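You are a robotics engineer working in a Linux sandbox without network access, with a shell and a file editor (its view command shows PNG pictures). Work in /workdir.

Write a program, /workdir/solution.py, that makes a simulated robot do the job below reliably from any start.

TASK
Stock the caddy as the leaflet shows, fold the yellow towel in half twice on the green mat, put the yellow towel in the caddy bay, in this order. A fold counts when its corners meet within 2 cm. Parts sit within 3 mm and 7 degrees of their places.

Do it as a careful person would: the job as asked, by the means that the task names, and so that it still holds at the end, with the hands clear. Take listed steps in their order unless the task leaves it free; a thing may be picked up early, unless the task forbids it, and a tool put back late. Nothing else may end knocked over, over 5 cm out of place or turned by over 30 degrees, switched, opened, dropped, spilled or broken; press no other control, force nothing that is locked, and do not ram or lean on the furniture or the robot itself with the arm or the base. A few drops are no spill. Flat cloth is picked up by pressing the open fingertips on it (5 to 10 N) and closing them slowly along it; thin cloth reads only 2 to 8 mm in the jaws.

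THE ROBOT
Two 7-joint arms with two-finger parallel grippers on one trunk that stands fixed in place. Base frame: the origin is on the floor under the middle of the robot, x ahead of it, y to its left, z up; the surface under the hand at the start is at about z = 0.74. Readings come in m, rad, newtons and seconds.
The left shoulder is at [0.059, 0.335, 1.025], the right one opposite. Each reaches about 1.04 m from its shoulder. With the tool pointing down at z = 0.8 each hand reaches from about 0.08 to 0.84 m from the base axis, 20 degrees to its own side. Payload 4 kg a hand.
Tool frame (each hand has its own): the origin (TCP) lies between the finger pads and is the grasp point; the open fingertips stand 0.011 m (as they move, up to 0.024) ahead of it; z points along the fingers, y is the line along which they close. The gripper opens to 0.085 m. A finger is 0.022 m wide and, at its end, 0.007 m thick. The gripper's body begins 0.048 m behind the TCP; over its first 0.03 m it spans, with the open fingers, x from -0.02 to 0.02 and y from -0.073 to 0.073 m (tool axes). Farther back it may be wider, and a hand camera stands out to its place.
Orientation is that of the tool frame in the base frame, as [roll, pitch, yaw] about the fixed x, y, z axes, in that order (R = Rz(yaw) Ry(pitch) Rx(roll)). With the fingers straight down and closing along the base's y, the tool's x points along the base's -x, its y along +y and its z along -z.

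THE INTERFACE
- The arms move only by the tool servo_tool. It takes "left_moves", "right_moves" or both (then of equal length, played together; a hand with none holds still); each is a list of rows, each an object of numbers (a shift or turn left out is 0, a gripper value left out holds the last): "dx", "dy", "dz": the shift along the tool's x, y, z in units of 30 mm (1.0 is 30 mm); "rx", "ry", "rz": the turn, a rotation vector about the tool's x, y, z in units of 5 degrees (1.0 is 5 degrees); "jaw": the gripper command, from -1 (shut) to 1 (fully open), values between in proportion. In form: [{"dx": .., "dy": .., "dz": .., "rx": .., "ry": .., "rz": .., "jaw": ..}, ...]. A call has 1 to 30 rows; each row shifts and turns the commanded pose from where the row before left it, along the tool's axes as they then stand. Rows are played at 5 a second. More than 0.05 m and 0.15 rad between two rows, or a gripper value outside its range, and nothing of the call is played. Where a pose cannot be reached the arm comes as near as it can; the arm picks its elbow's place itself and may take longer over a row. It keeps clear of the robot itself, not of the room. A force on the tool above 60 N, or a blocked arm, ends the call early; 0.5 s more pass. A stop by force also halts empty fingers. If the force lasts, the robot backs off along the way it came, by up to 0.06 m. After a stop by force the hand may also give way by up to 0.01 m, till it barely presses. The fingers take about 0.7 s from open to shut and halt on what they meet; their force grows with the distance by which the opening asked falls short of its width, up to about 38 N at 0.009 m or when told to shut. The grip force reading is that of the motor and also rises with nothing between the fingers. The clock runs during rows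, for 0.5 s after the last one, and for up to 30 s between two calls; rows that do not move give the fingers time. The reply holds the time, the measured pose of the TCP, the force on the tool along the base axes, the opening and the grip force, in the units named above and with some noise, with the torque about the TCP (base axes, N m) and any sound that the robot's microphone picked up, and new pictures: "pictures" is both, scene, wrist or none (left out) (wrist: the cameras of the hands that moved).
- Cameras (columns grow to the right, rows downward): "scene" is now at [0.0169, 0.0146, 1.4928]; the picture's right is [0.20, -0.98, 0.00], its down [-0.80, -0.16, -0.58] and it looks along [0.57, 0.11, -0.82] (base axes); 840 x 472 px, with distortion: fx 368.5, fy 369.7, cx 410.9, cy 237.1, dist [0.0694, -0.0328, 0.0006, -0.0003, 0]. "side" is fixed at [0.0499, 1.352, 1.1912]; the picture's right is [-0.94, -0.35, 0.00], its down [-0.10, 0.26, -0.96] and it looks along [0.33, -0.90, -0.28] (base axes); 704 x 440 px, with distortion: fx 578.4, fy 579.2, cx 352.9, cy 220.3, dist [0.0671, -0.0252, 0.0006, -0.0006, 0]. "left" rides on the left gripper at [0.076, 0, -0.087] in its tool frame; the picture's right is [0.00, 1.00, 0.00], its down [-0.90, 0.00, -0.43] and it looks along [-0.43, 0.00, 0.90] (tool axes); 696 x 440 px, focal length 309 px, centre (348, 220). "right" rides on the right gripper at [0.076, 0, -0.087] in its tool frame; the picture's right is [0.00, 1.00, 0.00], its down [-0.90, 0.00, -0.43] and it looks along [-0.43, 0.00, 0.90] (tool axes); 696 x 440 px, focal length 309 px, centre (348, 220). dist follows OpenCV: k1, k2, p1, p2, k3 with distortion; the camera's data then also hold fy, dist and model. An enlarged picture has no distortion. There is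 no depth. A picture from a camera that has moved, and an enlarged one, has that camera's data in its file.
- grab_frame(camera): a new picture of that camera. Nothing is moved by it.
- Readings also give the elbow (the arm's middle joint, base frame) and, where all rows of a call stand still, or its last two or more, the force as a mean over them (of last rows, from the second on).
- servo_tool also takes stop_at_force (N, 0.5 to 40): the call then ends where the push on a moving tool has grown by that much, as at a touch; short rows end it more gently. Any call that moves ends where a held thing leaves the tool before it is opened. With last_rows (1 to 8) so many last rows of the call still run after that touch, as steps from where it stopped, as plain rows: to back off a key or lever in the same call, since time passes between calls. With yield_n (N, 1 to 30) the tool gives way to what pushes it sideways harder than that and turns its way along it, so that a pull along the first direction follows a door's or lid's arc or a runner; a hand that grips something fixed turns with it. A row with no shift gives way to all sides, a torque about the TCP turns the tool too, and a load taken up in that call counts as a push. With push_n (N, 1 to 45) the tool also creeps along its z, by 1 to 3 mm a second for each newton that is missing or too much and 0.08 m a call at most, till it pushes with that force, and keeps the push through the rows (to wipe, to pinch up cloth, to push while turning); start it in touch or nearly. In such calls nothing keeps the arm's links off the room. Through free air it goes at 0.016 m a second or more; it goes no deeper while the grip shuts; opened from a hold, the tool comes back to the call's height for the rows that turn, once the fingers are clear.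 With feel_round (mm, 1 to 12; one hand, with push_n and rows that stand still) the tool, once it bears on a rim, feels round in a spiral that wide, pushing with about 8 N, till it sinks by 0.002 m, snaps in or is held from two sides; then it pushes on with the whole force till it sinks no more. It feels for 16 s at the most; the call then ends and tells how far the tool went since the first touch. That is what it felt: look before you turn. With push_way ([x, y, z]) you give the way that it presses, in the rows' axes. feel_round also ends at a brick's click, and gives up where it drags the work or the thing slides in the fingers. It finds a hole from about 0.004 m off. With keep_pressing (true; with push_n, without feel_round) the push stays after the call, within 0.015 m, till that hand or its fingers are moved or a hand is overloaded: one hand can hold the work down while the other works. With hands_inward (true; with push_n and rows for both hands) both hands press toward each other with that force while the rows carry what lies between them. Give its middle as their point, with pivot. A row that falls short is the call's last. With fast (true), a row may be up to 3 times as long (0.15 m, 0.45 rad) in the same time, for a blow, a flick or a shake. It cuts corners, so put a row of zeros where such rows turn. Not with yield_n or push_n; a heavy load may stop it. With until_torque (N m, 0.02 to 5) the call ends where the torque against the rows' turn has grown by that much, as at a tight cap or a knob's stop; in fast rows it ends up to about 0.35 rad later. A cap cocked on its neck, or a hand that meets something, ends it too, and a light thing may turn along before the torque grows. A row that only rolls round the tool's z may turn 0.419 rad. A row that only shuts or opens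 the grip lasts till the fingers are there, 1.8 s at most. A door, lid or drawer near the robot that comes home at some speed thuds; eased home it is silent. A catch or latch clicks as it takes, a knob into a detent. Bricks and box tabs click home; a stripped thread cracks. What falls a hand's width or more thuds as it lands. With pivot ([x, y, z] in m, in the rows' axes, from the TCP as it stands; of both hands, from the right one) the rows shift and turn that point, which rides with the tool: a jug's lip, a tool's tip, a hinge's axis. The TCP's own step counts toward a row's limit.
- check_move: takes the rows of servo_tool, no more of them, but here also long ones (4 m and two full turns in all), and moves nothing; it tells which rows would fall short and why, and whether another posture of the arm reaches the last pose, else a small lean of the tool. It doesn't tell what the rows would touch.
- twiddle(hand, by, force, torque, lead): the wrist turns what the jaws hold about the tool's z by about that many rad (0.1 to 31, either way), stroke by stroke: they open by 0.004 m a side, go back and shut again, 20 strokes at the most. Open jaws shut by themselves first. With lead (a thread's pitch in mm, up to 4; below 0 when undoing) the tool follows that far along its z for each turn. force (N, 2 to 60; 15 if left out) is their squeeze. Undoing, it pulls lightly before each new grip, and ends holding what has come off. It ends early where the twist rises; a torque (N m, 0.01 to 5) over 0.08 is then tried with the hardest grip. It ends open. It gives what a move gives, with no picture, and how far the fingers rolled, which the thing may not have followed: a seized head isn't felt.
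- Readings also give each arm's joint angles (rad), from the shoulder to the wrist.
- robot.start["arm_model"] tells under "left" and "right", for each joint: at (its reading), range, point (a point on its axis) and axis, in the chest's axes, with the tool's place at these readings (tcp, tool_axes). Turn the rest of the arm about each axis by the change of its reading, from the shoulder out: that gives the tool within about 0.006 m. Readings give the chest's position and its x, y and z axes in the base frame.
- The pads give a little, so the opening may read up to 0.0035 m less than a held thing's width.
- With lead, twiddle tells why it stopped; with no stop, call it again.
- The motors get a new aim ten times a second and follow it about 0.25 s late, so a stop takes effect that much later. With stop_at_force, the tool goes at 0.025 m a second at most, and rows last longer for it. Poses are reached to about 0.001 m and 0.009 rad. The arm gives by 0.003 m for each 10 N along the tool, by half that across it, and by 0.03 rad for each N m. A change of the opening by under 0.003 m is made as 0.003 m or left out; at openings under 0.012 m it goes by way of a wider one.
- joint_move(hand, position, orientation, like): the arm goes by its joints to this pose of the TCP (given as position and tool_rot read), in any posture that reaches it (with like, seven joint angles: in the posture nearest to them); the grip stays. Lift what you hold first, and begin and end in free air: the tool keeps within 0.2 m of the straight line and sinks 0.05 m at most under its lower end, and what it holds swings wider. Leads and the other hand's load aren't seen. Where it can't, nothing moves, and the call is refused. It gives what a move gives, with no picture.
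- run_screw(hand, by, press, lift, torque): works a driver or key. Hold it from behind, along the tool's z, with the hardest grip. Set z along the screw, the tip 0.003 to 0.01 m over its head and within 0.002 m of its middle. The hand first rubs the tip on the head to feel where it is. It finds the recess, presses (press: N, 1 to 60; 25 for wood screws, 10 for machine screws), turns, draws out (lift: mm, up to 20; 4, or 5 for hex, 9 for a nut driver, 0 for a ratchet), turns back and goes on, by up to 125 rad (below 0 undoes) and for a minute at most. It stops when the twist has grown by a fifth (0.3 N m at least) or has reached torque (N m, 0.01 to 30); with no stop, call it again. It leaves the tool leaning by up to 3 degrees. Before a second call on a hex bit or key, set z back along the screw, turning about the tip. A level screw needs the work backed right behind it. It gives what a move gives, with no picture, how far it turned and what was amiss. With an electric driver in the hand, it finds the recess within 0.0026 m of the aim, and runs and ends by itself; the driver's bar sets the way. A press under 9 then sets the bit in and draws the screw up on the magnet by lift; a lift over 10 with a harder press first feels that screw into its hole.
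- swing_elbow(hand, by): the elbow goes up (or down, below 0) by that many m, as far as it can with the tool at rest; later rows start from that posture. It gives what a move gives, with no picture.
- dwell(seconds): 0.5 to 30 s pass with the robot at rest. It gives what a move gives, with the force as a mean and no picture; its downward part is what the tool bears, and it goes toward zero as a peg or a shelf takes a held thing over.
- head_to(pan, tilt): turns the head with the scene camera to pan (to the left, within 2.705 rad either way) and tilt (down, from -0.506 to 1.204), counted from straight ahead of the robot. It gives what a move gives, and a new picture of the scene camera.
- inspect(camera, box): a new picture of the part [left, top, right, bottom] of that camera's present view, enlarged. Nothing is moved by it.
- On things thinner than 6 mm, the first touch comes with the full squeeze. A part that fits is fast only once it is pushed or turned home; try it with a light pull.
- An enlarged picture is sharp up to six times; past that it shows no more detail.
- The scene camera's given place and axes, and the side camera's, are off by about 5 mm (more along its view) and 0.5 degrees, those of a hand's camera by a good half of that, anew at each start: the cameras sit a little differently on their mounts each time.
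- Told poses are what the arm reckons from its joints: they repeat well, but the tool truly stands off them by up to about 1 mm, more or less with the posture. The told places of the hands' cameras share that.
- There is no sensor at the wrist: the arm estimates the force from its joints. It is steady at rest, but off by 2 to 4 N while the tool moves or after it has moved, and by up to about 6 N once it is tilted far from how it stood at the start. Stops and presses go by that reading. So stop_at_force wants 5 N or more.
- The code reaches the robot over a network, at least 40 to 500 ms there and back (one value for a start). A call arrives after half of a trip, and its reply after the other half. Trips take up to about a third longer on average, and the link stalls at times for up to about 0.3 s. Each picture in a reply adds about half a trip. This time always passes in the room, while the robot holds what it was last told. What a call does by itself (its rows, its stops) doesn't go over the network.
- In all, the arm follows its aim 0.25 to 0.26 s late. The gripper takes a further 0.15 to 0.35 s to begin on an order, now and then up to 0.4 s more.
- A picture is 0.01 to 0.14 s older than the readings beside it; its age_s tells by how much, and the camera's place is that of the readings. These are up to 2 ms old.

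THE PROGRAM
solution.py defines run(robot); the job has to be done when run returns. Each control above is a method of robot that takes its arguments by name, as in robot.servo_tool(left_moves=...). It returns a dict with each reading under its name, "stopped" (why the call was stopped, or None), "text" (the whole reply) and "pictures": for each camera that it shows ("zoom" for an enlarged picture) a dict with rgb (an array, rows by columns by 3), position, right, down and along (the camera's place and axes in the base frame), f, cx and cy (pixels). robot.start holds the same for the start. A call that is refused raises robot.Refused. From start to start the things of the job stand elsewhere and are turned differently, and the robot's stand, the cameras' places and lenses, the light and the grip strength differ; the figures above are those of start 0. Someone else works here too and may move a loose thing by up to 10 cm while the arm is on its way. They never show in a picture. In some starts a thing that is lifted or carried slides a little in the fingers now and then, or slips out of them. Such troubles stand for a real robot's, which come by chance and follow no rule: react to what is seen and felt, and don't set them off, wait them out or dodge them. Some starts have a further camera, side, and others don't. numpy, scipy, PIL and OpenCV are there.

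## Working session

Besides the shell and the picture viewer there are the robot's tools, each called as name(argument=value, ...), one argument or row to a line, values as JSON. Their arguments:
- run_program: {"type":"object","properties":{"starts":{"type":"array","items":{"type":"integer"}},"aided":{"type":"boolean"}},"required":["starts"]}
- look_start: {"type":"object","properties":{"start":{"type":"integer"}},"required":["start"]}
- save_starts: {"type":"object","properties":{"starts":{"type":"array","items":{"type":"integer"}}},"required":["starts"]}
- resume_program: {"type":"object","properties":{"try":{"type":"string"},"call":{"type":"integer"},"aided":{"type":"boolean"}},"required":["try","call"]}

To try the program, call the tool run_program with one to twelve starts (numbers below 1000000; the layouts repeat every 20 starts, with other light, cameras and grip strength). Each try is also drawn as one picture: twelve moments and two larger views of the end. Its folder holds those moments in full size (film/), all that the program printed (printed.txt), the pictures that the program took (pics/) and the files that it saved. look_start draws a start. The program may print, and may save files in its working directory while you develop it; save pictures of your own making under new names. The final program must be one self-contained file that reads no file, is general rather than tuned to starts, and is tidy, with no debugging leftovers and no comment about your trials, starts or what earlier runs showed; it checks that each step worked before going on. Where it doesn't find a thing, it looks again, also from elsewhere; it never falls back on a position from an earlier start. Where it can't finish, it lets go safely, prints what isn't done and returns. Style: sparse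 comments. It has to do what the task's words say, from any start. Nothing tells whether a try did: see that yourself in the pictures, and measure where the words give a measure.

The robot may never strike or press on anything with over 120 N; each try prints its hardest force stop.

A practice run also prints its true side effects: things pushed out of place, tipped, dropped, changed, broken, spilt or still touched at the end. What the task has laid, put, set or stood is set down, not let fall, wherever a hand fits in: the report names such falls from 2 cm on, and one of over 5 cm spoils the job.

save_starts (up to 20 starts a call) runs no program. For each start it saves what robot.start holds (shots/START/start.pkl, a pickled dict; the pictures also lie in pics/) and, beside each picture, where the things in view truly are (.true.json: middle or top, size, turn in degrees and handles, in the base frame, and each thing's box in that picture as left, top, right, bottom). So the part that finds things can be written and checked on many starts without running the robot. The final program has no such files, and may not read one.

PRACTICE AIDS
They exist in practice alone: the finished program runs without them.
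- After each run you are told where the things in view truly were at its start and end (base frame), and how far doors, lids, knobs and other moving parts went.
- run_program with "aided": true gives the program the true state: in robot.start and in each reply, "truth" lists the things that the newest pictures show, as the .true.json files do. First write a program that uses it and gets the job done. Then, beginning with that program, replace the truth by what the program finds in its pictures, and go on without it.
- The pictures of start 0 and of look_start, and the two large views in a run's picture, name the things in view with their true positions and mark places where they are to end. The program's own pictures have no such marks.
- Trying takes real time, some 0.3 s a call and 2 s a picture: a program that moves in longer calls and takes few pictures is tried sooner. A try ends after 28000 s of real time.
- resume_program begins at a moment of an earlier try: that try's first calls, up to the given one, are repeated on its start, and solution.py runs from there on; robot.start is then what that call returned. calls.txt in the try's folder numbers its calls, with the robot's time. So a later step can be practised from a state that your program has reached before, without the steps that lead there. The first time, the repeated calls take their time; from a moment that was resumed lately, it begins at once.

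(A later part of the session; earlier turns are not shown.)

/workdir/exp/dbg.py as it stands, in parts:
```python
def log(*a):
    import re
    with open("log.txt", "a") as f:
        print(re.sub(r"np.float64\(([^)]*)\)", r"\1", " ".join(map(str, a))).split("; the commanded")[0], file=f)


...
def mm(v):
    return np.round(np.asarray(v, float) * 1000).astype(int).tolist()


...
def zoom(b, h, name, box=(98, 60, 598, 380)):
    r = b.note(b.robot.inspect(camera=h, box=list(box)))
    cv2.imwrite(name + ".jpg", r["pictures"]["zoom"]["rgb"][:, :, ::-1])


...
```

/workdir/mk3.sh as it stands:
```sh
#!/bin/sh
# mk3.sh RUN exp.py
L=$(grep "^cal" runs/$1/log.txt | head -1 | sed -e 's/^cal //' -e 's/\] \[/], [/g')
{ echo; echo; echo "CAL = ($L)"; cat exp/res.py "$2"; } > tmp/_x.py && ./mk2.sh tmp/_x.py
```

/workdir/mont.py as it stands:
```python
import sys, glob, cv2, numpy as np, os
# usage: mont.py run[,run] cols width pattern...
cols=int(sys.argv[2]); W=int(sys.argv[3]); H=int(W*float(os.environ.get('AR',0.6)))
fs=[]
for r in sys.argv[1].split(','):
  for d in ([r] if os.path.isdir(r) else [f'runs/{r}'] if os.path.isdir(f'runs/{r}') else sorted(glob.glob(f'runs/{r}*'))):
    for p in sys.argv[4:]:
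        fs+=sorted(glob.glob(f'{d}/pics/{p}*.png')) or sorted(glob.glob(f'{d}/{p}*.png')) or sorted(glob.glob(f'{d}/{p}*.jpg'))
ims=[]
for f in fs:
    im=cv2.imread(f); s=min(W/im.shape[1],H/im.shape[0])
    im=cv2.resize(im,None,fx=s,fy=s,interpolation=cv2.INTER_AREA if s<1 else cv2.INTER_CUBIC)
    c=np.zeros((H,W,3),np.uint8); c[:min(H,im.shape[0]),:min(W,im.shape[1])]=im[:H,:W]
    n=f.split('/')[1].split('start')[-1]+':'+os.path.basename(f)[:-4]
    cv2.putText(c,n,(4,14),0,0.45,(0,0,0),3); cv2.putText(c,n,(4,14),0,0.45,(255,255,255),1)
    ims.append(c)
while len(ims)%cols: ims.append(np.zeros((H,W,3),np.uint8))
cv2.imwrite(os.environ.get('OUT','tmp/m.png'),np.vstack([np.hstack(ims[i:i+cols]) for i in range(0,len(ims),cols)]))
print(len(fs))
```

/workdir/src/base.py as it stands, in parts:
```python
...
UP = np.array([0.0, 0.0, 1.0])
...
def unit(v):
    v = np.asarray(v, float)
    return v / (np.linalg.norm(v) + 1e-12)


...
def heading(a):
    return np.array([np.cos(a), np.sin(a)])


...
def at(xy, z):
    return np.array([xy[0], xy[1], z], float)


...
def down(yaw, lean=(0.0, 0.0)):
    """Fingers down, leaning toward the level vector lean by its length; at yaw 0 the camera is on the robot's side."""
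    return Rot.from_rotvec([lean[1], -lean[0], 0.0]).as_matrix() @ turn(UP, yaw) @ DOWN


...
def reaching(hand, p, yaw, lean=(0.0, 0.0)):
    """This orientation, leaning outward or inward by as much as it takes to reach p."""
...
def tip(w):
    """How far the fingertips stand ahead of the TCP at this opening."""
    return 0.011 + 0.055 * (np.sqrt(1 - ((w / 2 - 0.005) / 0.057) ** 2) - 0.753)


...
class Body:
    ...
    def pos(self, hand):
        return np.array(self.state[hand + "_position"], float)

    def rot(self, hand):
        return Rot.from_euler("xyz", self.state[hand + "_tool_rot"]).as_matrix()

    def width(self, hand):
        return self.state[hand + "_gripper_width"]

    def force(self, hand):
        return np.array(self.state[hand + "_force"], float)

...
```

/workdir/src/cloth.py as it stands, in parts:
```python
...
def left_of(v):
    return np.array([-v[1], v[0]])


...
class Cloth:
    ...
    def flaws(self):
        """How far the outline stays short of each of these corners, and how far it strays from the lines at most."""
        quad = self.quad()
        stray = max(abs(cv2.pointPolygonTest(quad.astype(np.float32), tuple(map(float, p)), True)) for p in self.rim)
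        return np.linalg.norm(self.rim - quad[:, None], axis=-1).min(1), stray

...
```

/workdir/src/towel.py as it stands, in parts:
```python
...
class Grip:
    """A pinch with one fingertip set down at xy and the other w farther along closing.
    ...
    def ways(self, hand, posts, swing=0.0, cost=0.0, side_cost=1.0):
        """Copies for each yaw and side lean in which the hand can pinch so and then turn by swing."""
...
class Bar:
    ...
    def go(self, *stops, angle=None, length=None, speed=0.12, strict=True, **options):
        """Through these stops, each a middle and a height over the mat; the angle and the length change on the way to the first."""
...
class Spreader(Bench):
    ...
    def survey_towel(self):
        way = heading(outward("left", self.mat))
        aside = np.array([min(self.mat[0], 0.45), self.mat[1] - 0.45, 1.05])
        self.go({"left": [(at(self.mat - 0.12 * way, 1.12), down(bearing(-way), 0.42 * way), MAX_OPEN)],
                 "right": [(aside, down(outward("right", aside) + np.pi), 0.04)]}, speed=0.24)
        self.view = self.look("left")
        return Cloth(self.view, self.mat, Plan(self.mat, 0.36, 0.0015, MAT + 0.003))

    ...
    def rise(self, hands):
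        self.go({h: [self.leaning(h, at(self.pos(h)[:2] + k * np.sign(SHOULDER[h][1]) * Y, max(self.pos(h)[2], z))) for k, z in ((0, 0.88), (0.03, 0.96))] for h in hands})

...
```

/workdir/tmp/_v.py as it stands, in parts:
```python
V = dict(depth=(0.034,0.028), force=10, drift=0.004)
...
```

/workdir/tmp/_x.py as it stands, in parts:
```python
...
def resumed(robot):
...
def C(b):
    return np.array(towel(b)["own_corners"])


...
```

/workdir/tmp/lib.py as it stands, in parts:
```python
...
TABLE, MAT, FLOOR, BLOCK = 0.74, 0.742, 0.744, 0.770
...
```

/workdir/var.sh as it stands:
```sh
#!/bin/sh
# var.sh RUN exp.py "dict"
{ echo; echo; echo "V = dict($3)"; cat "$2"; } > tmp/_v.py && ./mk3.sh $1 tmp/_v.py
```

```bash
cd /workdir && cat runs/046_start7/log.txt; grep -B4 -A6 "held thing left" runs/0[12]*/log.txt runs/040*/log.txt | cut -c1-200 | head -120
```

```text
clock: 131.2
left_position: [0.4254, 0.4091, 1.051]
left_tool_rot: [-3.14, -0.004, 0.206]
left_force: [-0.3, 0.3, 0.6]
left_wrist_torque: [0.0, 0.14, 0.02]
left_gripper_width: 0.0851
left_grasp_force: 0.1
left_joint angles: [0.201, 0.168, 0.499, 1.676, -0.082, 1.316, 0.106]
left_elbow: [0.133, 0.3209, 1.4392]
right_position: [0.5269, -0.3395, 0.849]
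right_tool_rot: [-3.14, -0.002, -0.002]
right_force: [0.8, 0.8, -0.2]
right_wrist_torque: [-0.03, 0.22, 0.11]
right_gripper_width: 0.0357
right_grasp_force: 16.5
right_joint angles: [0.003, 0.595, 0.042, 1.726, -0.035, 0.819, 0.054]
right_elbow: [0.296, -0.3341, 1.3731]
right joints allow a turn about the tool's z of: [4.014, -4.014]
chest position: [-0.0002, -0.0001, 1.0247]
chest axes: [[1.0, 0.0, 0.0], [0.0, 1.0, 0.0], [0.0, 0.0, 1.0]]
head pan, tilt: [0.272, 1.016]
1 132.1 0.0297 37.5 [ 1.  -1.2  1.9] None [([0.529, -0.34, 0.796], 0)]
2 133.0 0.0255 37.3 [ 0.6  0.5 -0.5] None [([0.527, -0.339, 0.796], 0)]
3 133.9 0.0255 37.5 [ 1.   0.2 -1. ] None [([0.529, -0.339, 0.803], 0)]
4 134.9 0.0255 37.3 [ 1.8  0.2 -0.9] None [([0.528, -0.34, 0.807], 0)]
5 135.9 0.0255 37.5 [ 0.8 -0.2 -1.9] None [([0.528, -0.338, 0.813], 0)]
6 136.9 0.0255 37.9 [ 0.6  0.7 -1.6] None [([0.528, -0.339, 0.818], 0)]
7 137.8 0.0255 37.7 [ 1.2  0.4 -1.9] None [([0.528, -0.339, 0.822], 0)]
runs/010_start0/log.txt-pinched t 80.1 
runs/010_start0/log.txt-    left [451, 457, 768] yaw -83 lean 0 F [-5.0, -0.7, 7.8] w 0.0067 g 6.9
runs/010_start0/log.txt-    right [484, 184, 767] yaw -83 lean 0 F [-7.0, -1.3, 8.3] w 0.0023 g 38.0
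runs/010_start0/log.txt-    towel [[447, 465, 744], [472, 174, 742], [729, 205, 743], [706, 422, 743]] 0.83 0.768
runs/010_start0/log.txt:      > 81.5 stopped in row 3 (left hand): the held thing left the tool; the commanded pose is now the measured one
runs/010_start0/log.txt:lifted t 81.5 stopped in row 3 (left hand): the held thing left the tool; the comman
runs/010_start0/log.txt-    left [454, 453, 827] yaw -83 lean 0 F [0.1, 0.1, -1.2] w 0.0 g 22.8
runs/010_start0/log.txt-    right [485, 188, 824] yaw -83 lean 0 F [-0.1, -0.5, 1.0] w 0.0023 g 37.5
runs/010_start0/log.txt-    towel [[428, 459, 743], [483, 179, 786], [730, 204, 743], [706, 422, 743]] 0.83 0.812
runs/010_start0/log.txt-taut 0.240 body 1 swing -7 t 87.7 
runs/010_start0/log.txt-    left [743, 446, 1109] yaw -90 lean 23 F [0.5, 0.6, 1.2] w 0.0 g 22.7
runs/010_start0/log.txt-    right [738, 193, 1104] yaw -90 lean 52 F [1.7, -0.4, 0.2] w 0.0023 g 37.7
--
runs/010_start1/log.txt-pinched t 117.9 
runs/010_start1/log.txt-    left [756, 125, 770] yaw 137 lean 12 F [1.0, -1.9, 7.4] w 0.0052 g 3.4
runs/010_start1/log.txt-    right [508, 104, 767] yaw -132 lean 1 F [2.9, 0.0, 7.1] w 0.004 g 3.2
runs/010_start1/log.txt-    towel [[490, 85, 743], [476, 356, 743], [790, 365, 747], [789, 110, 743]] 0.8 0.768
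runs/010_start1/log.txt:      > 119.2 stopped in row 4 (left hand): the held thing left the tool; the commanded pose is now the measured one
runs/010_start1/log.txt:lifted t 119.2 stopped in row 4 (left hand): the held thing left the tool; the comman
runs/010_start1/log.txt-    left [749, 124, 845] yaw 137 lean 12 F [0.7, -0.7, -0.1] w 0.0 g 18.6
runs/010_start1/log.txt-    right [509, 105, 846] yaw -132 lean 0 F [2.1, 0.6, -1.0] w 0.0024 g 22.6
runs/010_start1/log.txt-    towel [[491, 86, 821], [475, 337, 743], [789, 367, 745], [785, 109, 743]] 0.79 0.835
runs/010_start1/log.txt-taut 0.236 body -1 swing 86 t 124.8 
runs/010_start1/log.txt-    left [460, 346, 1110] yaw -137 lean 8 F [-0.2, -1.2, -0.1] w 0.0 g 18.3
runs/010_start1/log.txt-    right [460, 104, 1108] yaw -46 lean 9 F [0.9, 1.0, 1.5] w 0.0024 g 22.9
--
runs/010_start4/log.txt-pinched t 104.7 
runs/010_start4/log.txt-    left [669, 172, 768] yaw 179 lean 0 F [-0.5, -3.2, 6.3] w 0.0068 g 11.9
runs/010_start4/log.txt-    right [434, 182, 767] yaw 179 lean 0 F [2.1, -2.4, 5.4] w 0.0027 g 5.2
runs/010_start4/log.txt-    towel [[428, 170, 742], [654, 138, 750], [679, 435, 756], [460, 413, 743]] 0.69 0.767
runs/010_start4/log.txt:      > 105.9 stopped in row 4 (left hand): the held thing left the tool; the commanded pose is now the measured one
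runs/010_start4/log.txt:lifted t 105.9 stopped in row 4 (left hand): the held thing left the tool; the comman
runs/010_start4/log.txt-    left [663, 176, 848] yaw 179 lean 0 F [-0.8, 0.1, 1.8] w 0.0 g 32.1
runs/010_start4/log.txt-    right [438, 181, 846] yaw 179 lean 0 F [0.0, 1.5, -0.1] w 0.0027 g 4.6
runs/010_start4/log.txt-    towel [[431, 177, 810], [664, 135, 743], [679, 432, 756], [453, 409, 744]] 0.65 0.845
runs/010_start4/log.txt-taut 0.220 body -1 swing 92 t 111.3 
runs/010_start4/log.txt-    left [360, 388, 1110] yaw -89 lean 9 F [-0.4, -0.9, 2.5] w 0.0 g 32.1
runs/010_start4/log.txt-    right [359, 162, 1110] yaw -89 lean 9 F [2.0, 0.1, -0.3] w 0.0027 g 5.5
--
runs/010_start5/log.txt-    left [610, 260, 772] yaw -134 lean 9 F [-0.1, 0.8, -0.1] w 0.002 g 37.7
runs/010_start5/log.txt-    right [608, -13, 771] yaw -44 lean 9 F [-1.5, 2.5, 2.7] w 0.0023 g 37.5
runs/010_start5/log.txt-    towel [[628, -30, 765], [357, -5, 743], [423, 263, 743], [565, 246, 743]] 0.67 0.777
runs/010_start5/log.txt-=== it 3 area 0.75 0.69 [[642, -28, 759], [359, -4, 743], [421, 265, 743], [569, 251, 743]]
runs/010_start5/log.txt:      > 109.7 stopped in row 5 (right hand): the held thing left the tool; the commanded pose is now the measured one
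runs/010_start5/log.txt:pinched t 109.7 stopped in row 5 (right hand): the held thing left the tool; the comma
runs/010_start5/log.txt-    left [438, 245, 769] yaw 124 lean 1 F [1.5, 1.5, 2.1] w 0.0041 g 3.5
runs/010_start5/log.txt-    right [384, 21, 768] yaw -147 lean 0 F [1.2, 4.0, 1.8] w 0.0273 g 0.0
runs/010_start5/log.txt-    towel [[639, -33, 758], [360, 3, 743], [423, 269, 750], [569, 251, 743]] 0.67 0.767
runs/010_start5/log.txt-lifted t 111.8 
runs/010_start5/log.txt-    left [437, 237, 940] yaw 124 lean 1 F [0.6, 1.3, -1.6] w 0.0023 g 38.1
runs/010_start5/log.txt-    right [387, 29, 940] yaw -147 lean 0 F [0.7, 3.0, -1.2] w 0.0 g 29.8
--
runs/010_start6/log.txt-pinched t 107.7 
runs/010_start6/log.txt-    left [367, 388, 769] yaw -101 lean 0 F [-4.9, 1.8, 5.5] w 0.0056 g 3.0
runs/010_start6/log.txt-    right [325, 167, 771] yaw -101 lean 1 F [-6.0, 0.0, 6.8] w 0.0036 g 19.8
runs/010_start6/log.txt-    towel [[521, 137, 755], [291, 165, 749], [371, 396, 742], [574, 369, 743]] 0.6 0.781
runs/010_start6/log.txt:      > 109.2 stopped in row 5 (left hand): the held thing left the tool; the commanded pose is now the measured one
runs/010_start6/log.txt:lifted t 109.2 stopped in row 5 (left hand): the held thing left the tool; the comman
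runs/010_start6/log.txt-    left [368, 382, 879] yaw -101 lean 0 F [0.7, 0.4, -0.9] w 0.0 g 16.2
runs/010_start6/log.txt-    right [329, 171, 878] yaw -102 lean 0 F [-0.1, 0.9, 0.7] w 0.0032 g 19.4
runs/010_start6/log.txt-    towel [[483, 116, 743], [320, 156, 820], [369, 363, 743], [559, 358, 743]] 0.55 0.873
runs/010_start6/log.txt-taut 0.209 body 1 swing 11 t 113.9 
runs/010_start6/log.txt-    left [649, 382, 1110] yaw -91 lean 9 F [-1.1, 0.8, -2.8] w 0.0 g 16.0
runs/010_start6/log.txt-    right [643, 161, 1107] yaw -90 lean 33 F [-1.1, 0.7, -0.3] w 0.0032 g 19.6
--
runs/010_start7/log.txt-pinched t 14.4 
runs/010_start7/log.txt-    left [631, 310, 768] yaw 163 lean 0 F [-0.5, 1.2, 7.3] w 0.0 g 30.8
runs/010_start7/log.txt-    right [502, 199, 768] yaw -107 lean 0 F [-2.3, 2.5, 7.3] w 0.0023 g 38.1
runs/010_start7/log.txt-    towel [[533, 291, 743], [465, 236, 743], [496, 205, 742], [662, 317, 749]] 0.26 0.789
runs/010_start7/log.txt:      > 15.5 stopped in row 3 (left hand): the held thing left the tool; the commanded pose is now the measured one
runs/010_start7/log.txt:lifted t 15.5 stopped in row 3 (left hand): the held thing left the tool; the comman
runs/010_start7/log.txt-    left [626, 306, 823] yaw 163 lean 0 F [-0.8, -0.6, 0.7] w 0.0 g 30.5
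runs/010_start7/log.txt-    right [506, 200, 823] yaw -107 lean 0 F [1.1, 0.8, -1.5] w 0.0023 g 37.2
runs/010_start7/log.txt-    towel [[533, 291, 743], [463, 235, 745], [507, 206, 796], [666, 314, 746]] 0.26 0.827
runs/010_start7/log.txt-taut 0.154 body -1 swing 49 t 20.9 
runs/010_start7/log.txt-    left [311, 405, 1110] yaw -147 lean 9 F [0.4, 0.0, -1.1] w 0.0 g 30.0
runs/010_start7/log.txt-    right [310, 244, 1111] yaw -58 lean 11 F [0.9, -0.4, 0.4] w 0.0023 g 37.5
--
runs/010_start8/log.txt-pinched t 36.9 
runs/010_start8/log.txt-    left [642, 476, 772] yaw -131 lean 0 F [-4.7, 3.6, 7.4] w 0.0063 g 5.5
runs/010_start8/log.txt-    right [516, 350, 769] yaw -131 lean 29 F [-3.4, 1.2, 7.6] w 0.0072 g 4.2
runs/010_start8/log.txt-    towel [[581, 315, 745], [635, 465, 754], [611, 519, 745], [640, 270, 750]] 0.3 0.798
runs/010_start8/log.txt:      > 38.6 stopped in row 4 (right hand): the held thing left the tool; the commanded pose is now the measured one
runs/010_start8/log.txt:lifted t 38.6 stopped in row 4 (right hand): the held thing left the tool; the comma
runs/010_start8/log.txt-    left [639, 470, 869] yaw -131 lean 0 F [3.5, 0.0, -0.4] w 0.0027 g 26.8
runs/010_start8/log.txt-    right [524, 350, 863] yaw -131 lean 30 F [1.2, -0.6, -1.0] w 0.0 g 14.1
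runs/010_start8/log.txt-    towel [[615, 327, 747], [631, 460, 853], [611, 519, 742], [643, 270, 747]] 0.31 0.874
runs/010_start8/log.txt-taut 0.153 body 1 swing 45 t 43.9 
runs/010_start8/log.txt-    left [695, 354, 1110] yaw -86 lean 15 F [0.7, -0.2, -0.7] w 0.0024 g 26.6
runs/010_start8/log.txt-    right [691, 188, 1105] yaw -86 lean 43 F [0.2, 0.8, -0.6] w 0.0 g 15.0
--
runs/010_start8/log.txt-pinched t 66.6 
runs/010_start8/log.txt-    left [417, 354, 771] yaw 157 lean 12 F [-0.1, -2.8, 8.0] w 0.0075 g 8.1
runs/010_start8/log.txt-    right [639, 258, 769] yaw -174 lean 34 F [-1.1, -4.5, 6.2] w 0.0069 g 7.7
runs/010_start8/log.txt-    towel [[549, 397, 743], [384, 357, 756], [639, 388, 758], [682, 287, 750]] 0.29 0.798
runs/010_start8/log.txt:      > 68.2 stopped in row 4 (right hand): the held thing left the tool; the commanded pose is now the measured one
runs/010_start8/log.txt:lifted t 68.2 stopped in row 4 (right hand): the held thing left the tool; the comma
runs/010_start8/log.txt-    left [423, 354, 863] yaw 157 lean 12 F [0.7, 0.4, -1.3] w 0.0069 g 5.7
runs/010_start8/log.txt-    right [631, 262, 856] yaw -174 lean 37 F [-0.5, -1.4, -1.5] w 0.0 g 22.2
runs/010_start8/log.txt-    towel [[509, 390, 743], [392, 345, 834], [621, 386, 750], [669, 281, 773]] 0.3 0.86
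runs/010_start8/log.txt-taut 0.231 body 1 swing -68 t 73.6 
runs/010_start8/log.txt-    left [696, 393, 1109] yaw 89 lean 14 F [-1.0, -0.7, 0.3] w 0.0036 g 27.2
runs/010_start8/log.txt-    right [692, 150, 1105] yaw 119 lean 38 F [0.2, 0.5, -0.3] w 0.0 g 22.3
--
runs/010_start9/log.txt-pinched t 98.6 
runs/010_start9/log.txt-    left [621, -4, 768] yaw 131 lean 0 F [-1.5, 2.3, 6.8] w 0.0016 g 22.6
runs/010_start9/log.txt-    right [356, 18, 768] yaw -139 lean 0 F [2.2, -0.2, 6.2] w 0.0068 g 3.1
runs/010_start9/log.txt-    towel [[342, -6, 743], [381, 265, 743], [676, 256, 744], [645, -26, 749]] 0.91 0.756
runs/010_start9/log.txt:      > 100.1 stopped in row 4 (right hand): the held thing left the tool; the commanded pose is now the measured one
runs/010_start9/log.txt:lifted t 100.1 stopped in row 4 (right hand): the held thing left the tool; the comma
runs/010_start9/log.txt-    left [614, -4, 868] yaw 131 lean 0 F [-1.6, -0.1, 0.3] w 0.0013 g 22.2
runs/010_start9/log.txt-    right [360, 18, 870] yaw -139 lean 0 F [0.0, 0.9, -0.4] w 0.0 g 12.8
runs/010_start9/log.txt-    towel [[337, -14, 743], [383, 263, 743], [684, 222, 744], [636, -30, 840]] 0.91 0.846
runs/010_start9/log.txt:      > 104.3 stopped in row 18 (left hand): the held thing left the tool; the commanded pose is now the measured one
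runs/010_start9/log.txt-taut 0.240 body -1 swing 95 t 105.5 
runs/010_start9/log.txt-    left [310, 248, 1109] yaw -134 lean 9 F [0.7, -0.5, 0.2] w 0.0 g 18.2
runs/010_start9/log.txt-    right [310, 2, 1110] yaw -44 lean 8 F [0.7, -0.4, -1.1] w 0.0 g 12.1
runs/010_start9/log.txt-    towel [[514, 187, 754], [406, 233, 743], [499, 219, 743], [504, 265, 743]] 0.24 0.792
runs/010_start9/log.txt-laid t 110.6 
runs/010_start9/log.txt-    left [609, 251, 771] yaw -134 lean 8 F [-1.9, -1.7, -1.3] w 0.0 g 18.5
```

```bash
cd /workdir && for r in 033 040; do for s in 0 1 2 3 4 5 6 7 8 9 10 11; do f=runs/${r}_start$s/log.txt; [ -f $f ] && grep -q "fold1" $f && { echo "--- $r $s"; grep -E "gaps|centre|aims|hanging" $f | cut -c1-210; }; done; done
```

```text
--- 033 10
   centre left moved [5, -1] edge 318
   centre right moved [9, 0] edge 312
   aims {'left': [(-159, -280), (-161, 14), (160, 17), (157, -254)], 'right': [(-162, -25), (-165, 269), (156, 271), (154, 0)]} [(-1.65, 0.0), (-1.65, 0.0)]
   hanging [[301, 316, 30], [583, 396, 27], [592, 383, 28], [311, 304, 29]]
   gaps fold1 [((2, 1), [-4, -6, 8]), ((3, 0), [-1, -5, 1])]
   gaps rolled [((2, 1), [6, -5, 6]), ((3, 0), [9, -5, 1])]
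   centre left moved [0, -26] edge 303
   centre right moved [-1, 2] edge 302
   aims {'left': [(-152, -17), (144, -18), (149, -12), (-147, -8)], 'right': [(-151, 141), (145, 140), (150, 146), (-145, 150)]} [(-1.33, 0.0), (1.81, 0.1)]
   hanging [[559, 271, 30], [586, 266, 33], [575, 270, 24], [566, 275, 26]]
   gaps fold2 max 12 [(0, [0, 0, 1]), (2, [-10, 0, 3]), (3, [-7, 1, 3]), (1, [-4, -3, 12])]
   gaps bay max 23 [(0, [0, 0, 3]), (3, [-10, 0, 5]), (2, [-12, -11, 6]), (1, [-10, -17, 14])]
   gaps end max 23 [(0, [0, 0, 3]), (3, [10, 0, 5]), (2, [12, -11, 6]), (1, [10, -17, 14])]
--- 040 1
   centre left moved [3, -2] edge 329
   centre right moved [1, 1] edge 326
   aims {'left': [(-166, 25), (-165, -272), (156, -275), (151, 8)], 'right': [(-163, 278), (-162, -19), (159, -22), (154, 261)]} [(-1.56, 0.0), (-1.56, -0.1)]
   hanging [[733, 326, 27], [448, 260, 41], [446, 254, 30], [729, 313, 37]]
   gaps fold1 [((3, 0), [-4, 6, 1]), ((1, 2), [3, -5, 1])]
   gaps rolled [((3, 0), [5, 6, 1]), ((1, 2), [-7, -4, 0])]
   centre left moved [0, -25] edge 303
   centre right moved [-3, 2] edge 300
   aims {'left': [(151, -18), (-145, -12), (-150, -5), (145, -13)], 'right': [(153, 138), (-143, 144), (-147, 151), (147, 143)]} [(1.84, 0.0), (1.84, 0.3)]
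   hanging [[681, 245, 28], [665, 234, 26], [625, 201, 1], [655, 201, 7]]
   gaps fold2 max 60 [(3, [0, 0, 1]), (2, [29, -3, 1]), (0, [35, 49, 3]), (1, [42, 31, 16])]
   hanging [[663, -32, 101], [669, -44, 98], [645, -106, 42], [664, -109, 45]]
   gaps bay max 93 [(2, [0, 0, 3]), (0, [7, 85, 5]), (3, [-1, -7, 15]), (1, [37, 56, 18])]
   gaps end max 93 [(2, [0, 0, 3]), (0, [-7, 85, 5]), (3, [1, -7, 15]), (1, [-37, 56, 18])]
--- 040 2
   centre left moved [2, 1] edge 326
   centre right moved [3, 0] edge 330
   aims {'left': [(-161, 23), (-165, -272), (157, -278), (165, 11)], 'right': [(-162, 275), (-166, -20), (156, -26), (164, 263)]} [(-1.55, 0.0), (-1.55, 0.0)]
   hanging [[687, 315, 26], [400, 266, 29], [398, 236, 32], [683, 310, 25]]
   gaps fold1 [((3, 0), [-3, 6, 2]), ((2, 1), [-3, 7, 1])]
   gaps rolled [((3, 0), [8, 6, 4]), ((2, 1), [7, 7, 2])]
   centre left moved [0, -24] edge 305
   centre right moved [0, 0] edge 298
   aims {'left': [(151, -20), (-147, -19), (-154, -12), (144, -13)], 'right': [(150, 139), (-148, 141), (-154, 147), (144, 147)]} [(-1.32, 0.0), (1.82, 0.1)]
   hanging [[635, 230, 33], [611, 234, 33], [629, 235, 25], [633, 231, 26]]
   gaps fold2 max 17 [(1, [0, 0, 1]), (2, [-12, 3, 7]), (3, [-16, -2, 7]), (0, [-13, -1, 9])]
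   hanging [[629, -29, 81], [603, -30, 73], [622, -37, 62], [629, -38, 65]]
   gaps bay max 29 [(1, [0, 0, 3]), (2, [-28, 0, 7]), (3, [-28, 0, 9]), (0, [-12, 8, 13])]
   gaps end max 29 [(1, [0, 0, 3]), (2, [28, 0, 7]), (3, [28, 0, 9]), (0, [12, 8, 13])]
--- 040 5
   centre left moved [10, -1] edge 309
   centre right moved [-4, 2] edge 331
   aims {'left': [(148, -278), (150, -2), (-161, 29), (-174, -262)], 'right': [(162, -28), (164, 248), (-147, 278), (-159, -12)]} [(-1.53, 0.0), (-1.53, 0.0)]
   hanging [[354, 146, 25], [630, 232, 34], [638, 234, 30], [360, 164, 27]]
   gaps fold1 [((2, 1), [9, -8, 7]), ((0, 3), [-2, 10, 0])]
   gaps rolled [((2, 1), [10, -7, 6]), ((0, 3), [9, 9, 2])]
   centre left moved [3, -26] edge 306
   centre right moved [0, 2] edge 297
   aims {'left': [(-156, -9), (135, -34), (142, -24), (-146, -18)], 'right': [(-152, 149), (138, 124), (145, 133), (-143, 140)]} [(-1.31, 0.0), (1.83, 0.1)]
   hanging [[573, 148, 26], [588, 134, 36], [589, 135, 36], [563, 135, 38]]
   gaps fold2 max 23 [(3, [0, 0, 1]), (0, [-8, 15, 4]), (2, [-8, 2, 18]), (1, [1, 6, 23])]
   hanging [[500, -124, 64], [513, -132, 76], [512, -135, 73], [492, -138, 73]]
   gaps bay max 30 [(0, [0, 0, 5]), (3, [27, -5, 5]), (2, [0, -4, 17]), (1, [9, -9, 19])]
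   gaps end max 30 [(0, [0, 0, 5]), (3, [-27, -5, 5]), (2, [0, -4, 17]), (1, [-9, -9, 19])]
--- 040 10
   centre left moved [6, -1] edge 293
   centre right moved [6, 0] edge 294
   aims {'left': [(-148, -300), (138, -291), (149, 13), (-145, 19)], 'right': [(-148, -19), (138, -10), (149, 295), (-145, 301)]} [(-1.48, 0.0), (-1.48, 0.0)]
   hanging [[294, 301, 29], [306, 273, 41], [608, 359, 26], [593, 397, 29]]
   gaps fold1 [((2, 3), [3, -7, 21]), ((1, 0), [-5, 1, 1])]
   gaps rolled [((2, 3), [10, -7, 18]), ((1, 0), [5, 0, 4])]
   centre left moved [1, -25] edge 336
   centre right moved [-2, 3] edge 336
   aims {'left': [(-163, -17), (-163, -12), (161, -12), (154, -22)], 'right': [(-159, 125), (-159, 130), (165, 130), (158, 120)]} [(-1.3, 0.0), (1.84, 0.15)]
   hanging [[582, 292, 31], [541, 206, 1], [585, 244, 1], [610, 291, 35]]
   gaps fold2 max 98 [(0, [0, 0, 1]), (1, [-6, -98, 1]), (2, [-37, -51, 1]), (3, [-7, -9, 12])]
   hanging [[476, 12, 89], [442, -85, 40], [471, -45, 46], [486, 11, 94]]
   gaps bay max 97 [(1, [0, 0, 3]), (0, [-5, 97, 4]), (2, [-23, 56, 4]), (3, [-21, 82, 24])]
   gaps end max 97 [(1, [0, 0, 3]), (0, [5, 97, 4]), (2, [23, 56, 4]), (3, [21, 82, 24])]
--- 040 11
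   centre left moved [9, -1] edge 302
   centre right moved [5, 2] edge 303
   aims {'left': [(140, 14), (-141, 20), (-151, -299), (140, -296)], 'right': [(144, 296), (-137, 302), (-147, -17), (144, -15)]} [(-1.56, 0.0), (-1.56, 0.0)]
   hanging [[657, 312, 33], [648, 346, 38], [346, 244, 32], [352, 214, 42]]
   gaps fold1 [((0, 1), [5, -3, 18]), ((3, 2), [1, 6, 2])]
   gaps rolled [((0, 1), [14, -5, 19]), ((3, 2), [10, 6, 3])]
   centre left moved [5, -25] edge 336
   centre right moved [5, 4] edge 333
   aims {'left': [(162, -11), (158, -26), (-160, -18), (-166, -8)], 'right': [(162, 130), (157, 115), (-161, 123), (-167, 133)]} [(-1.32, 0.0), (1.82, 0.15)]
   hanging [[600, 245, 30], [620, 236, 45], [588, 243, 38], [603, 237, 30]]
   gaps fold2 max 26 [(2, [0, 0, 1]), (3, [-10, 2, 3]), (0, [-8, 5, 4]), (1, [5, -1, 24])]
   hanging [[508, -37, 67], [531, -48, 89], [496, -38, 71], [509, -41, 65]]
   gaps bay max 32 [(0, [0, 0, 3]), (2, [32, -1, 4]), (3, [4, -9, 5]), (1, [18, -10, 28])]
   gaps end max 32 [(0, [0, 0, 3]), (2, [-32, -1, 4]), (3, [-4, -9, 5]), (1, [-18, -10, 28])]
```

```bash
cd /workdir && grep -E "^===|pinched|best|taut|LOST|NO TIP" runs/040_start8/log.txt | cut -c1-230; sed -n 180,195p runs/040_start8/calls.txt; AR=1 python3 mont.py 040_start8 4 380 it
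```

```text
=== 0 228.0 folds 0 area 0.26 box [144, 230] short [19, 2, 49, 13] stray 25 0.24 [[589, 254, 743], [564, 139, 768], [552, 180, 773], [699, 285, 743]]
   pinched [0.0036]
=== 1 256.5 folds 0 area 0.32 box [163, 258] short [75, 24, 26, 1] stray 25 0.31 [[544, 337, 780], [687, 483, 753], [649, 497, 743], [585, 336, 743]]
   best 0.101 False
   pinched [0.0048, 0.0027]
   taut 267
=== 2 295.8 folds 0 area 0.88 box [299, 330] short [23, 3, 12, 1] stray 20 0.82 [[630, 181, 743], [728, 429, 755], [426, 381, 745], [485, 91, 743]]
   best 0.315 True
   pinched [0.0021, 0.0024]
=== 3 330.1 folds 0 area 1.01 box [303, 327] short [1, 10, 5, 16] stray 13 0.96 [[430, 96, 748], [401, 380, 743], [710, 420, 746], [727, 140, 757]]
=== 4 350.6 folds 0 area 1.02 box [303, 329] short [0, 11, 4, 8] stray 12 0.97 [[430, 96, 747], [402, 377, 743], [709, 421, 746], [737, 136, 757]]
   best 0.324 True
   pinched [0.0, 0.0021]
=== 5 374.2 folds 0 area 1.01 box [301, 328] short [1, 10, 1, 16] stray 11 0.96 [[423, 93, 753], [401, 376, 743], [709, 420, 746], [721, 141, 753]]
=== 6 394.6 folds 0 area 1.01 box [301, 328] short [1, 10, 1, 11] stray 11 0.96 [[423, 93, 753], [401, 375, 743], [709, 420, 746], [727, 136, 758]]
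   best 0.209 True
   pinched [0.0027, 0.0024]
=== 7 432.8 folds 0 area 1.00 box [303, 328] short [2, 10, 14, 11] stray 10 0.95 [[444, 88, 743], [722, 144, 756], [689, 421, 757], [405, 395, 743]]
=== 8 461.4 folds 0 area 1.01 box [303, 326] short [3, 8, 11, 5] stray 9 0.97 [[494, 52, 741], [776, 107, 757], [722, 398, 757], [436, 353, 743]]
   best 0.288 True
   pinched [0.0024, 0.0021]
=== 9 495.6 folds 0 area 1.01 box [301, 332] short [4, 19, 1, 1] stray 12 0.96 [[694, 118, 755], [411, 129, 743], [429, 440, 743], [712, 422, 756]]
=== 10 506.1 folds 0 area 1.00 box [295, 336] short [9, 19, 6, 1] stray 14 0.95 [[649, 57, 751], [379, 92, 743], [391, 391, 743], [669, 373, 756]]
   best 0.216 False
NO TIP
=== 11 517.4 folds 0 area 1.00 box [295, 336] short [9, 20, 6, 1] stray 14 0.95 [[649, 57, 751], [379, 92, 743], [391, 391, 743], [669, 373, 756]]
180 330.1 s servo_tool
181 330.3 s grab_frame
182 334.2 s servo_tool
183 337.1 s servo_tool
184 338.8 s servo_tool
185 342.5 s servo_tool
186 345.6 s servo_tool
187 347.3 s servo_tool
188 350.6 s servo_tool
189 350.8 s grab_frame
190 355.1 s servo_tool
191 355.3 s grab_frame
192 355.6 s grab_frame
193 357.6 s servo_tool
194 360.1 s servo_tool
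195 363.0 s servo_tool
13
```

View /workdir/tmp/m.png

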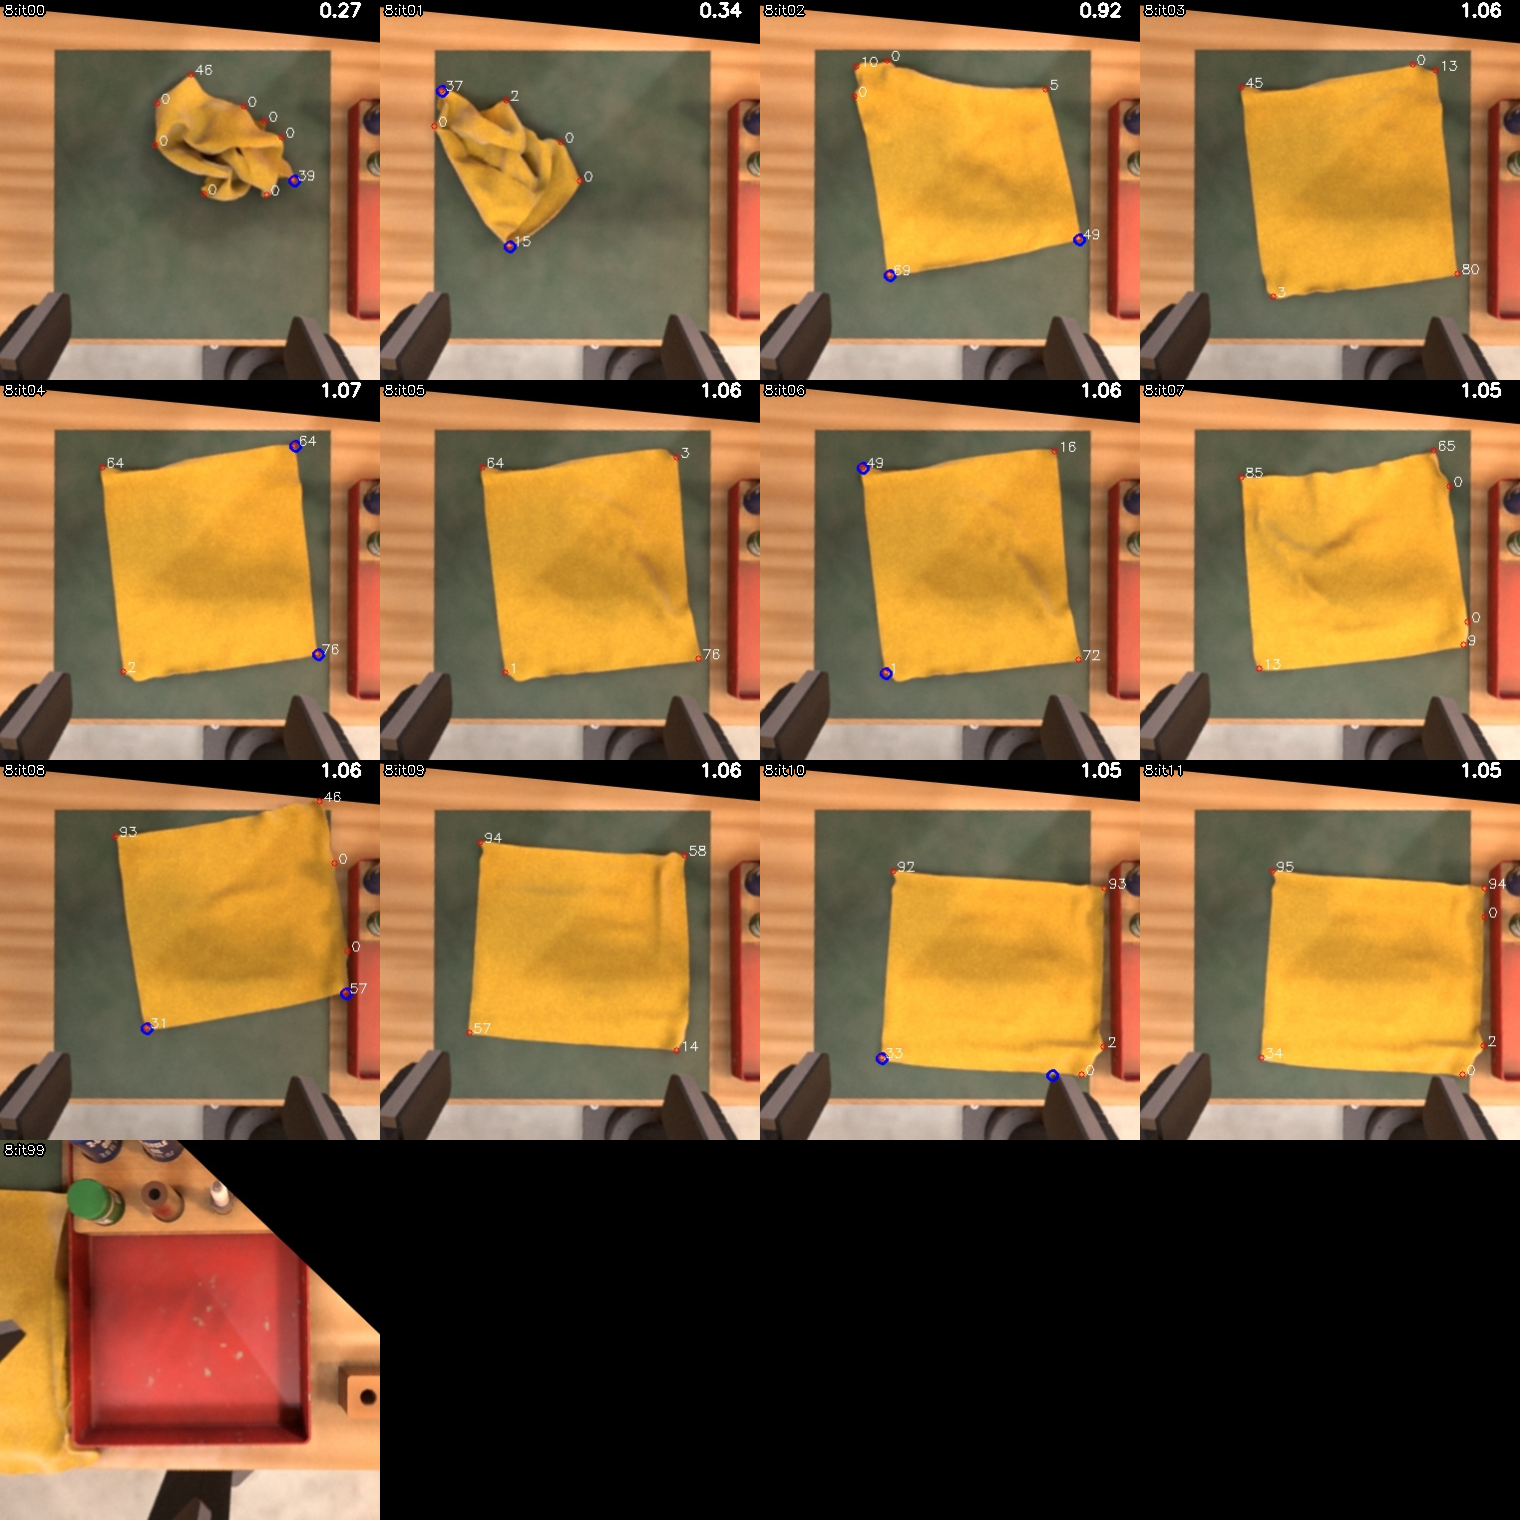

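```bash
cd /workdir && grep -n -E " 4(2[0-9]|3[0-5])\.[0-9] s" runs/040_start8/calls.txt; cat > exp/i1.py <<'E'


def iron(self, spots, force=3, w0=0.008, w1=0.06, n=8, tilt=0.0):
    """spots: hand -> (corner, way outward)."""
    posts, grips = self.posts(), {}
    for h, (corner, way) in spots.items():
        g = Grip(corner - V["back"] * way, way, w1)
        grips[h] = min(g.ways(h, posts), key=lambda g: g.cost)

    def pose(g, w, z):
        R = down(g.yaw, tilt * g.closing + g.side * heading(g.yaw))
        across = R[:, 1] * np.sign(R[:2, 1] @ g.closing)
        return at(g.xy, MAT + z + 0.011 * abs(np.sin(g.side))) + w / 2 * across - (tip(w) if True else 0) * R[:, 2], R, w

    high = {h: at(pose(g, w0, 0)[0], 0.95) for h, g in grips.items()}
    self.go({h: [(high[h], reaching(h, high[h], g.yaw), w0), pose(g, w0, 0.06)] for h, g in grips.items()})
    for h in grips:
        zoom(self, h, "a%d%s" % (self.round, h), (198, 100, 498, 290))
    self.go({h: [pose(g, w0, 0.007)] for h, g in grips.items()}, speed=0.1)
    self.go({h: [pose(g, w0, 0.007)] * 4 + [pose(g, w, 0.007) for w in np.linspace(w0, w1, n)[1:]] + [(None,)] * 2 for h, g in grips.items()}, push_n=force)
    log("   ironed", [(mm(self.pos(h) + tip(self.width(h)) * self.rot(h)[:, 2] - [0, 0, MAT]), self.force(h)) for h in grips])
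    self.go({h: [(self.pos(h) + 0.06 * UP,)] for h in grips}, speed=0.1)
    for h in grips:
        zoom(self, h, "b%d%s" % (self.round, h), (198, 100, 498, 290))
    self.rise(list(grips))


def run(robot):
    b = resumed(robot)
    log(V)
    for b.round in range(2):
        cloth = b.survey_towel()
        log(mm(C(b)), mm(cloth.quad()), mm(cloth.flaws()[0]))
        quad = cloth.quad()
        far = sorted(quad, key=lambda p: -p[0])[:2]
        far = sorted(far, key=lambda p: -p[1])
        along = unit(far[0] - far[1])
        out = -left_of(along)
        if b.round == 0:
            spots = {"left": (far[0] - 0.012 * along, out), "right": (far[1] + 0.012 * along, out)}
        else:
            spots = {"left": (far[0], unit(out + along)), "right": (far[1], unit(out - along))}
        iron(b, spots, V["force"], tilt=V["tilt"])
    cloth = b.survey_towel()
    log(mm(C(b)), mm(cloth.quad()), mm(cloth.flaws()[0]))
E
./var.sh 040_start8 exp/i1.py "force=3,back=0.055,tilt=0.0"
```

```text
220:220 421.3 s servo_tool
221:221 422.8 s servo_tool
222:222 425.7 s servo_tool
223:223 427.5 s servo_tool
224:224 432.8 s servo_tool
225:225 433.0 s grab_frame
```

resume_program(
  try="040_start8",
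  call=225,
  aided=true,
)

```text
start 8: the program crashed; ended at 434 s after 2 calls; force stops 0; side effects: none; picture: runs/047_start8/film.png
truly, at the start (base frame, m): mix oil bottle middle [0.571, -0.223, 0.789], turned -146.0 degrees; mix oil bottle middle [0.35, -0.217, 0.789], turned -45.0 degrees; fuel stabilizer bottle middle [0.486, -0.24, 0.796], turned 133.0 degrees; grease jar middle [0.667, -0.335, 0.769], turned 144.0 degrees; plug socket middle [0.485, -0.39, 0.771], turned 5.0 degrees; long spark plug middle [0.41, -0.232, 0.787], turned 0.0 degrees; long spark plug middle [0.41, -0.28, 0.787], turned 0.0 degrees; tire gauge middle [0.41, -0.328, 0.808], turned 0.0 degrees; yellow towel middle [0.613, 0.236, 0.763], its own corners [[0.589, 0.254, 0.743], [0.564, 0.139, 0.768], [0.552, 0.18, 0.773], [0.699, 0.285, 0.743]], 24% lying open; green mat top [0.55, 0.285, 0.742], turned -90.0 degrees; caddy bay top [0.469, -0.06, 0.744], turned -90.0 degrees; tractor caddy middle [0.525, -0.06, 0.757], turned -90.0 degrees
truly, at the end (base frame, m): mix oil bottle middle [0.652, 0.021, 0.793], turned -125.0 degrees; mix oil bottle middle [0.651, -0.038, 0.793], turned -5.0 degrees; fuel stabilizer bottle middle [0.652, -0.097, 0.8], turned -177.0 degrees; grease jar middle [0.59, 0.019, 0.773], turned 154.0 degrees; plug socket middle [0.591, -0.039, 0.775], turned -26.0 degrees; long spark plug middle [0.591, -0.141, 0.787], turned 30.0 degrees; long spark plug middle [0.592, -0.092, 0.787], turned -30.0 degrees; tire gauge middle [0.652, -0.15, 0.807], turned 30.0 degrees; yellow towel middle [0.565, 0.255, 0.745], its own corners [[0.444, 0.088, 0.743], [0.722, 0.144, 0.756], [0.689, 0.421, 0.757], [0.405, 0.395, 0.743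]], 95% lying open; green mat top [0.55, 0.285, 0.742], turned -90.0 degrees; caddy bay top [0.469, -0.06, 0.744], turned -90.0 degrees; tractor caddy middle [0.525, -0.06, 0.757], turned -90.0 degrees
Traceback (most recent call last):
  File "solution.py", line 1576, in run
    iron(b, spots, V["force"], tilt=V["tilt"])
    ~~~~^^^^^^^^^^^^^^^^^^^^^^^^^^^^^^^^^^^^^^
  File "solution.py", line 1541, in iron
    grips[h] = min(g.ways(h, posts), key=lambda g: g.cost)
               ~~~^^^^^^^^^^^^^^^^^^^^^^^^^^^^^^^^^^^^^^^^
ValueError: min() iterable argument is empty
```

```bash
cd /workdir && python3 - <<'E'
s=open('exp/i1.py').read()
i=s.index('        if b.round == 0:')
s=s[:i]+'''        if b.round == 0:
            spots = [(far[0] - 0.012 * along, out), (far[1] + 0.012 * along, out)]
        else:
            spots = [(far[0], unit(out + along)), (far[1], unit(out - along))]
        for b.k, spot in enumerate(spots):
            iron(b, {"left": spot}, V["force"], tilt=V["tilt"])
    cloth = b.survey_towel()
    log(mm(C(b)), mm(cloth.quad()), mm(cloth.flaws()[0]))
'''
s=s.replace('"a%d%s" % (self.round, h)','"z%d%da" % (self.round, self.k)').replace('"b%d%s" % (self.round, h)','"z%d%db" % (self.round, self.k)')
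open('exp/i1.py','w').write(s)
E
./var.sh 040_start8 exp/i1.py "force=3,back=0.055,tilt=0.0"
```

```text
(no output)
```

resume_program(
  try="040_start8",
  call=225,
  aided=true,
)

```text
start 8: the program ran to its end; ended at 489 s after 34 calls; force stops 0; side effects: none; picture: runs/048_start8/film.png
truly, at the start (base frame, m): mix oil bottle middle [0.571, -0.223, 0.789], turned -146.0 degrees; mix oil bottle middle [0.35, -0.217, 0.789], turned -45.0 degrees; fuel stabilizer bottle middle [0.486, -0.24, 0.796], turned 133.0 degrees; grease jar middle [0.667, -0.335, 0.769], turned 144.0 degrees; plug socket middle [0.485, -0.39, 0.771], turned 5.0 degrees; long spark plug middle [0.41, -0.232, 0.787], turned 0.0 degrees; long spark plug middle [0.41, -0.28, 0.787], turned 0.0 degrees; tire gauge middle [0.41, -0.328, 0.808], turned 0.0 degrees; yellow towel middle [0.613, 0.236, 0.763], its own corners [[0.589, 0.254, 0.743], [0.564, 0.139, 0.768], [0.552, 0.18, 0.773], [0.699, 0.285, 0.743]], 24% lying open; green mat top [0.55, 0.285, 0.742], turned -90.0 degrees; caddy bay top [0.469, -0.06, 0.744], turned -90.0 degrees; tractor caddy middle [0.525, -0.06, 0.757], turned -90.0 degrees
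truly, at the end (base frame, m): mix oil bottle middle [0.652, 0.021, 0.793], turned -125.0 degrees; mix oil bottle middle [0.651, -0.038, 0.793], turned -5.0 degrees; fuel stabilizer bottle middle [0.652, -0.097, 0.8], turned -177.0 degrees; grease jar middle [0.59, 0.019, 0.773], turned 154.0 degrees; plug socket middle [0.591, -0.039, 0.775], turned -26.0 degrees; long spark plug middle [0.591, -0.141, 0.787], turned 30.0 degrees; long spark plug middle [0.592, -0.092, 0.787], turned -30.0 degrees; tire gauge middle [0.652, -0.15, 0.807], turned 30.0 degrees; yellow towel middle [0.57, 0.254, 0.744], its own corners [[0.445, 0.086, 0.743], [0.739, 0.122, 0.757], [0.696, 0.427, 0.749], [0.409, 0.396, 0.743]], 97% lying open; green mat top [0.55, 0.285, 0.742], turned -90.0 degrees; caddy bay top [0.469, -0.06, 0.744], turned -90.0 degrees; tractor caddy middle [0.525, -0.06, 0.757], turned -90.0 degrees
```

```bash
cd /workdir && cat runs/048_start8/log.txt; python3 mont.py 048_start8 4 400 z
```

```text
{'force': 3, 'back': 0.055, 'tilt': 0.0}
[[444, 88, 743], [722, 144, 756], [689, 421, 757], [405, 395, 743]] [[689, 423], [400, 402], [436, 75], [731, 115]] [1, 10, 14, 11]
   ironed [([665, 408, 3], array([ 0.3, -1.5,  1.3]))]
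   ironed [([704, 123, 2], array([-0.4,  2.7,  1.7]))]
[[444, 88, 743], [732, 131, 758], [696, 427, 749], [410, 396, 743]] [[692, 426], [406, 401], [434, 75], [730, 114]] [2, 9, 15, 4]
   ironed [([676, 407, 1], array([ 0.4, -0.3,  1.9]))]
   ironed [([710, 130, 1], array([-2. ,  2.2,  1.2]))]
[[445, 86, 743], [739, 122, 757], [696, 427, 749], [409, 396, 743]] [[688, 426], [405, 400], [438, 79], [741, 109]] [1, 8, 12, 4]
8
```

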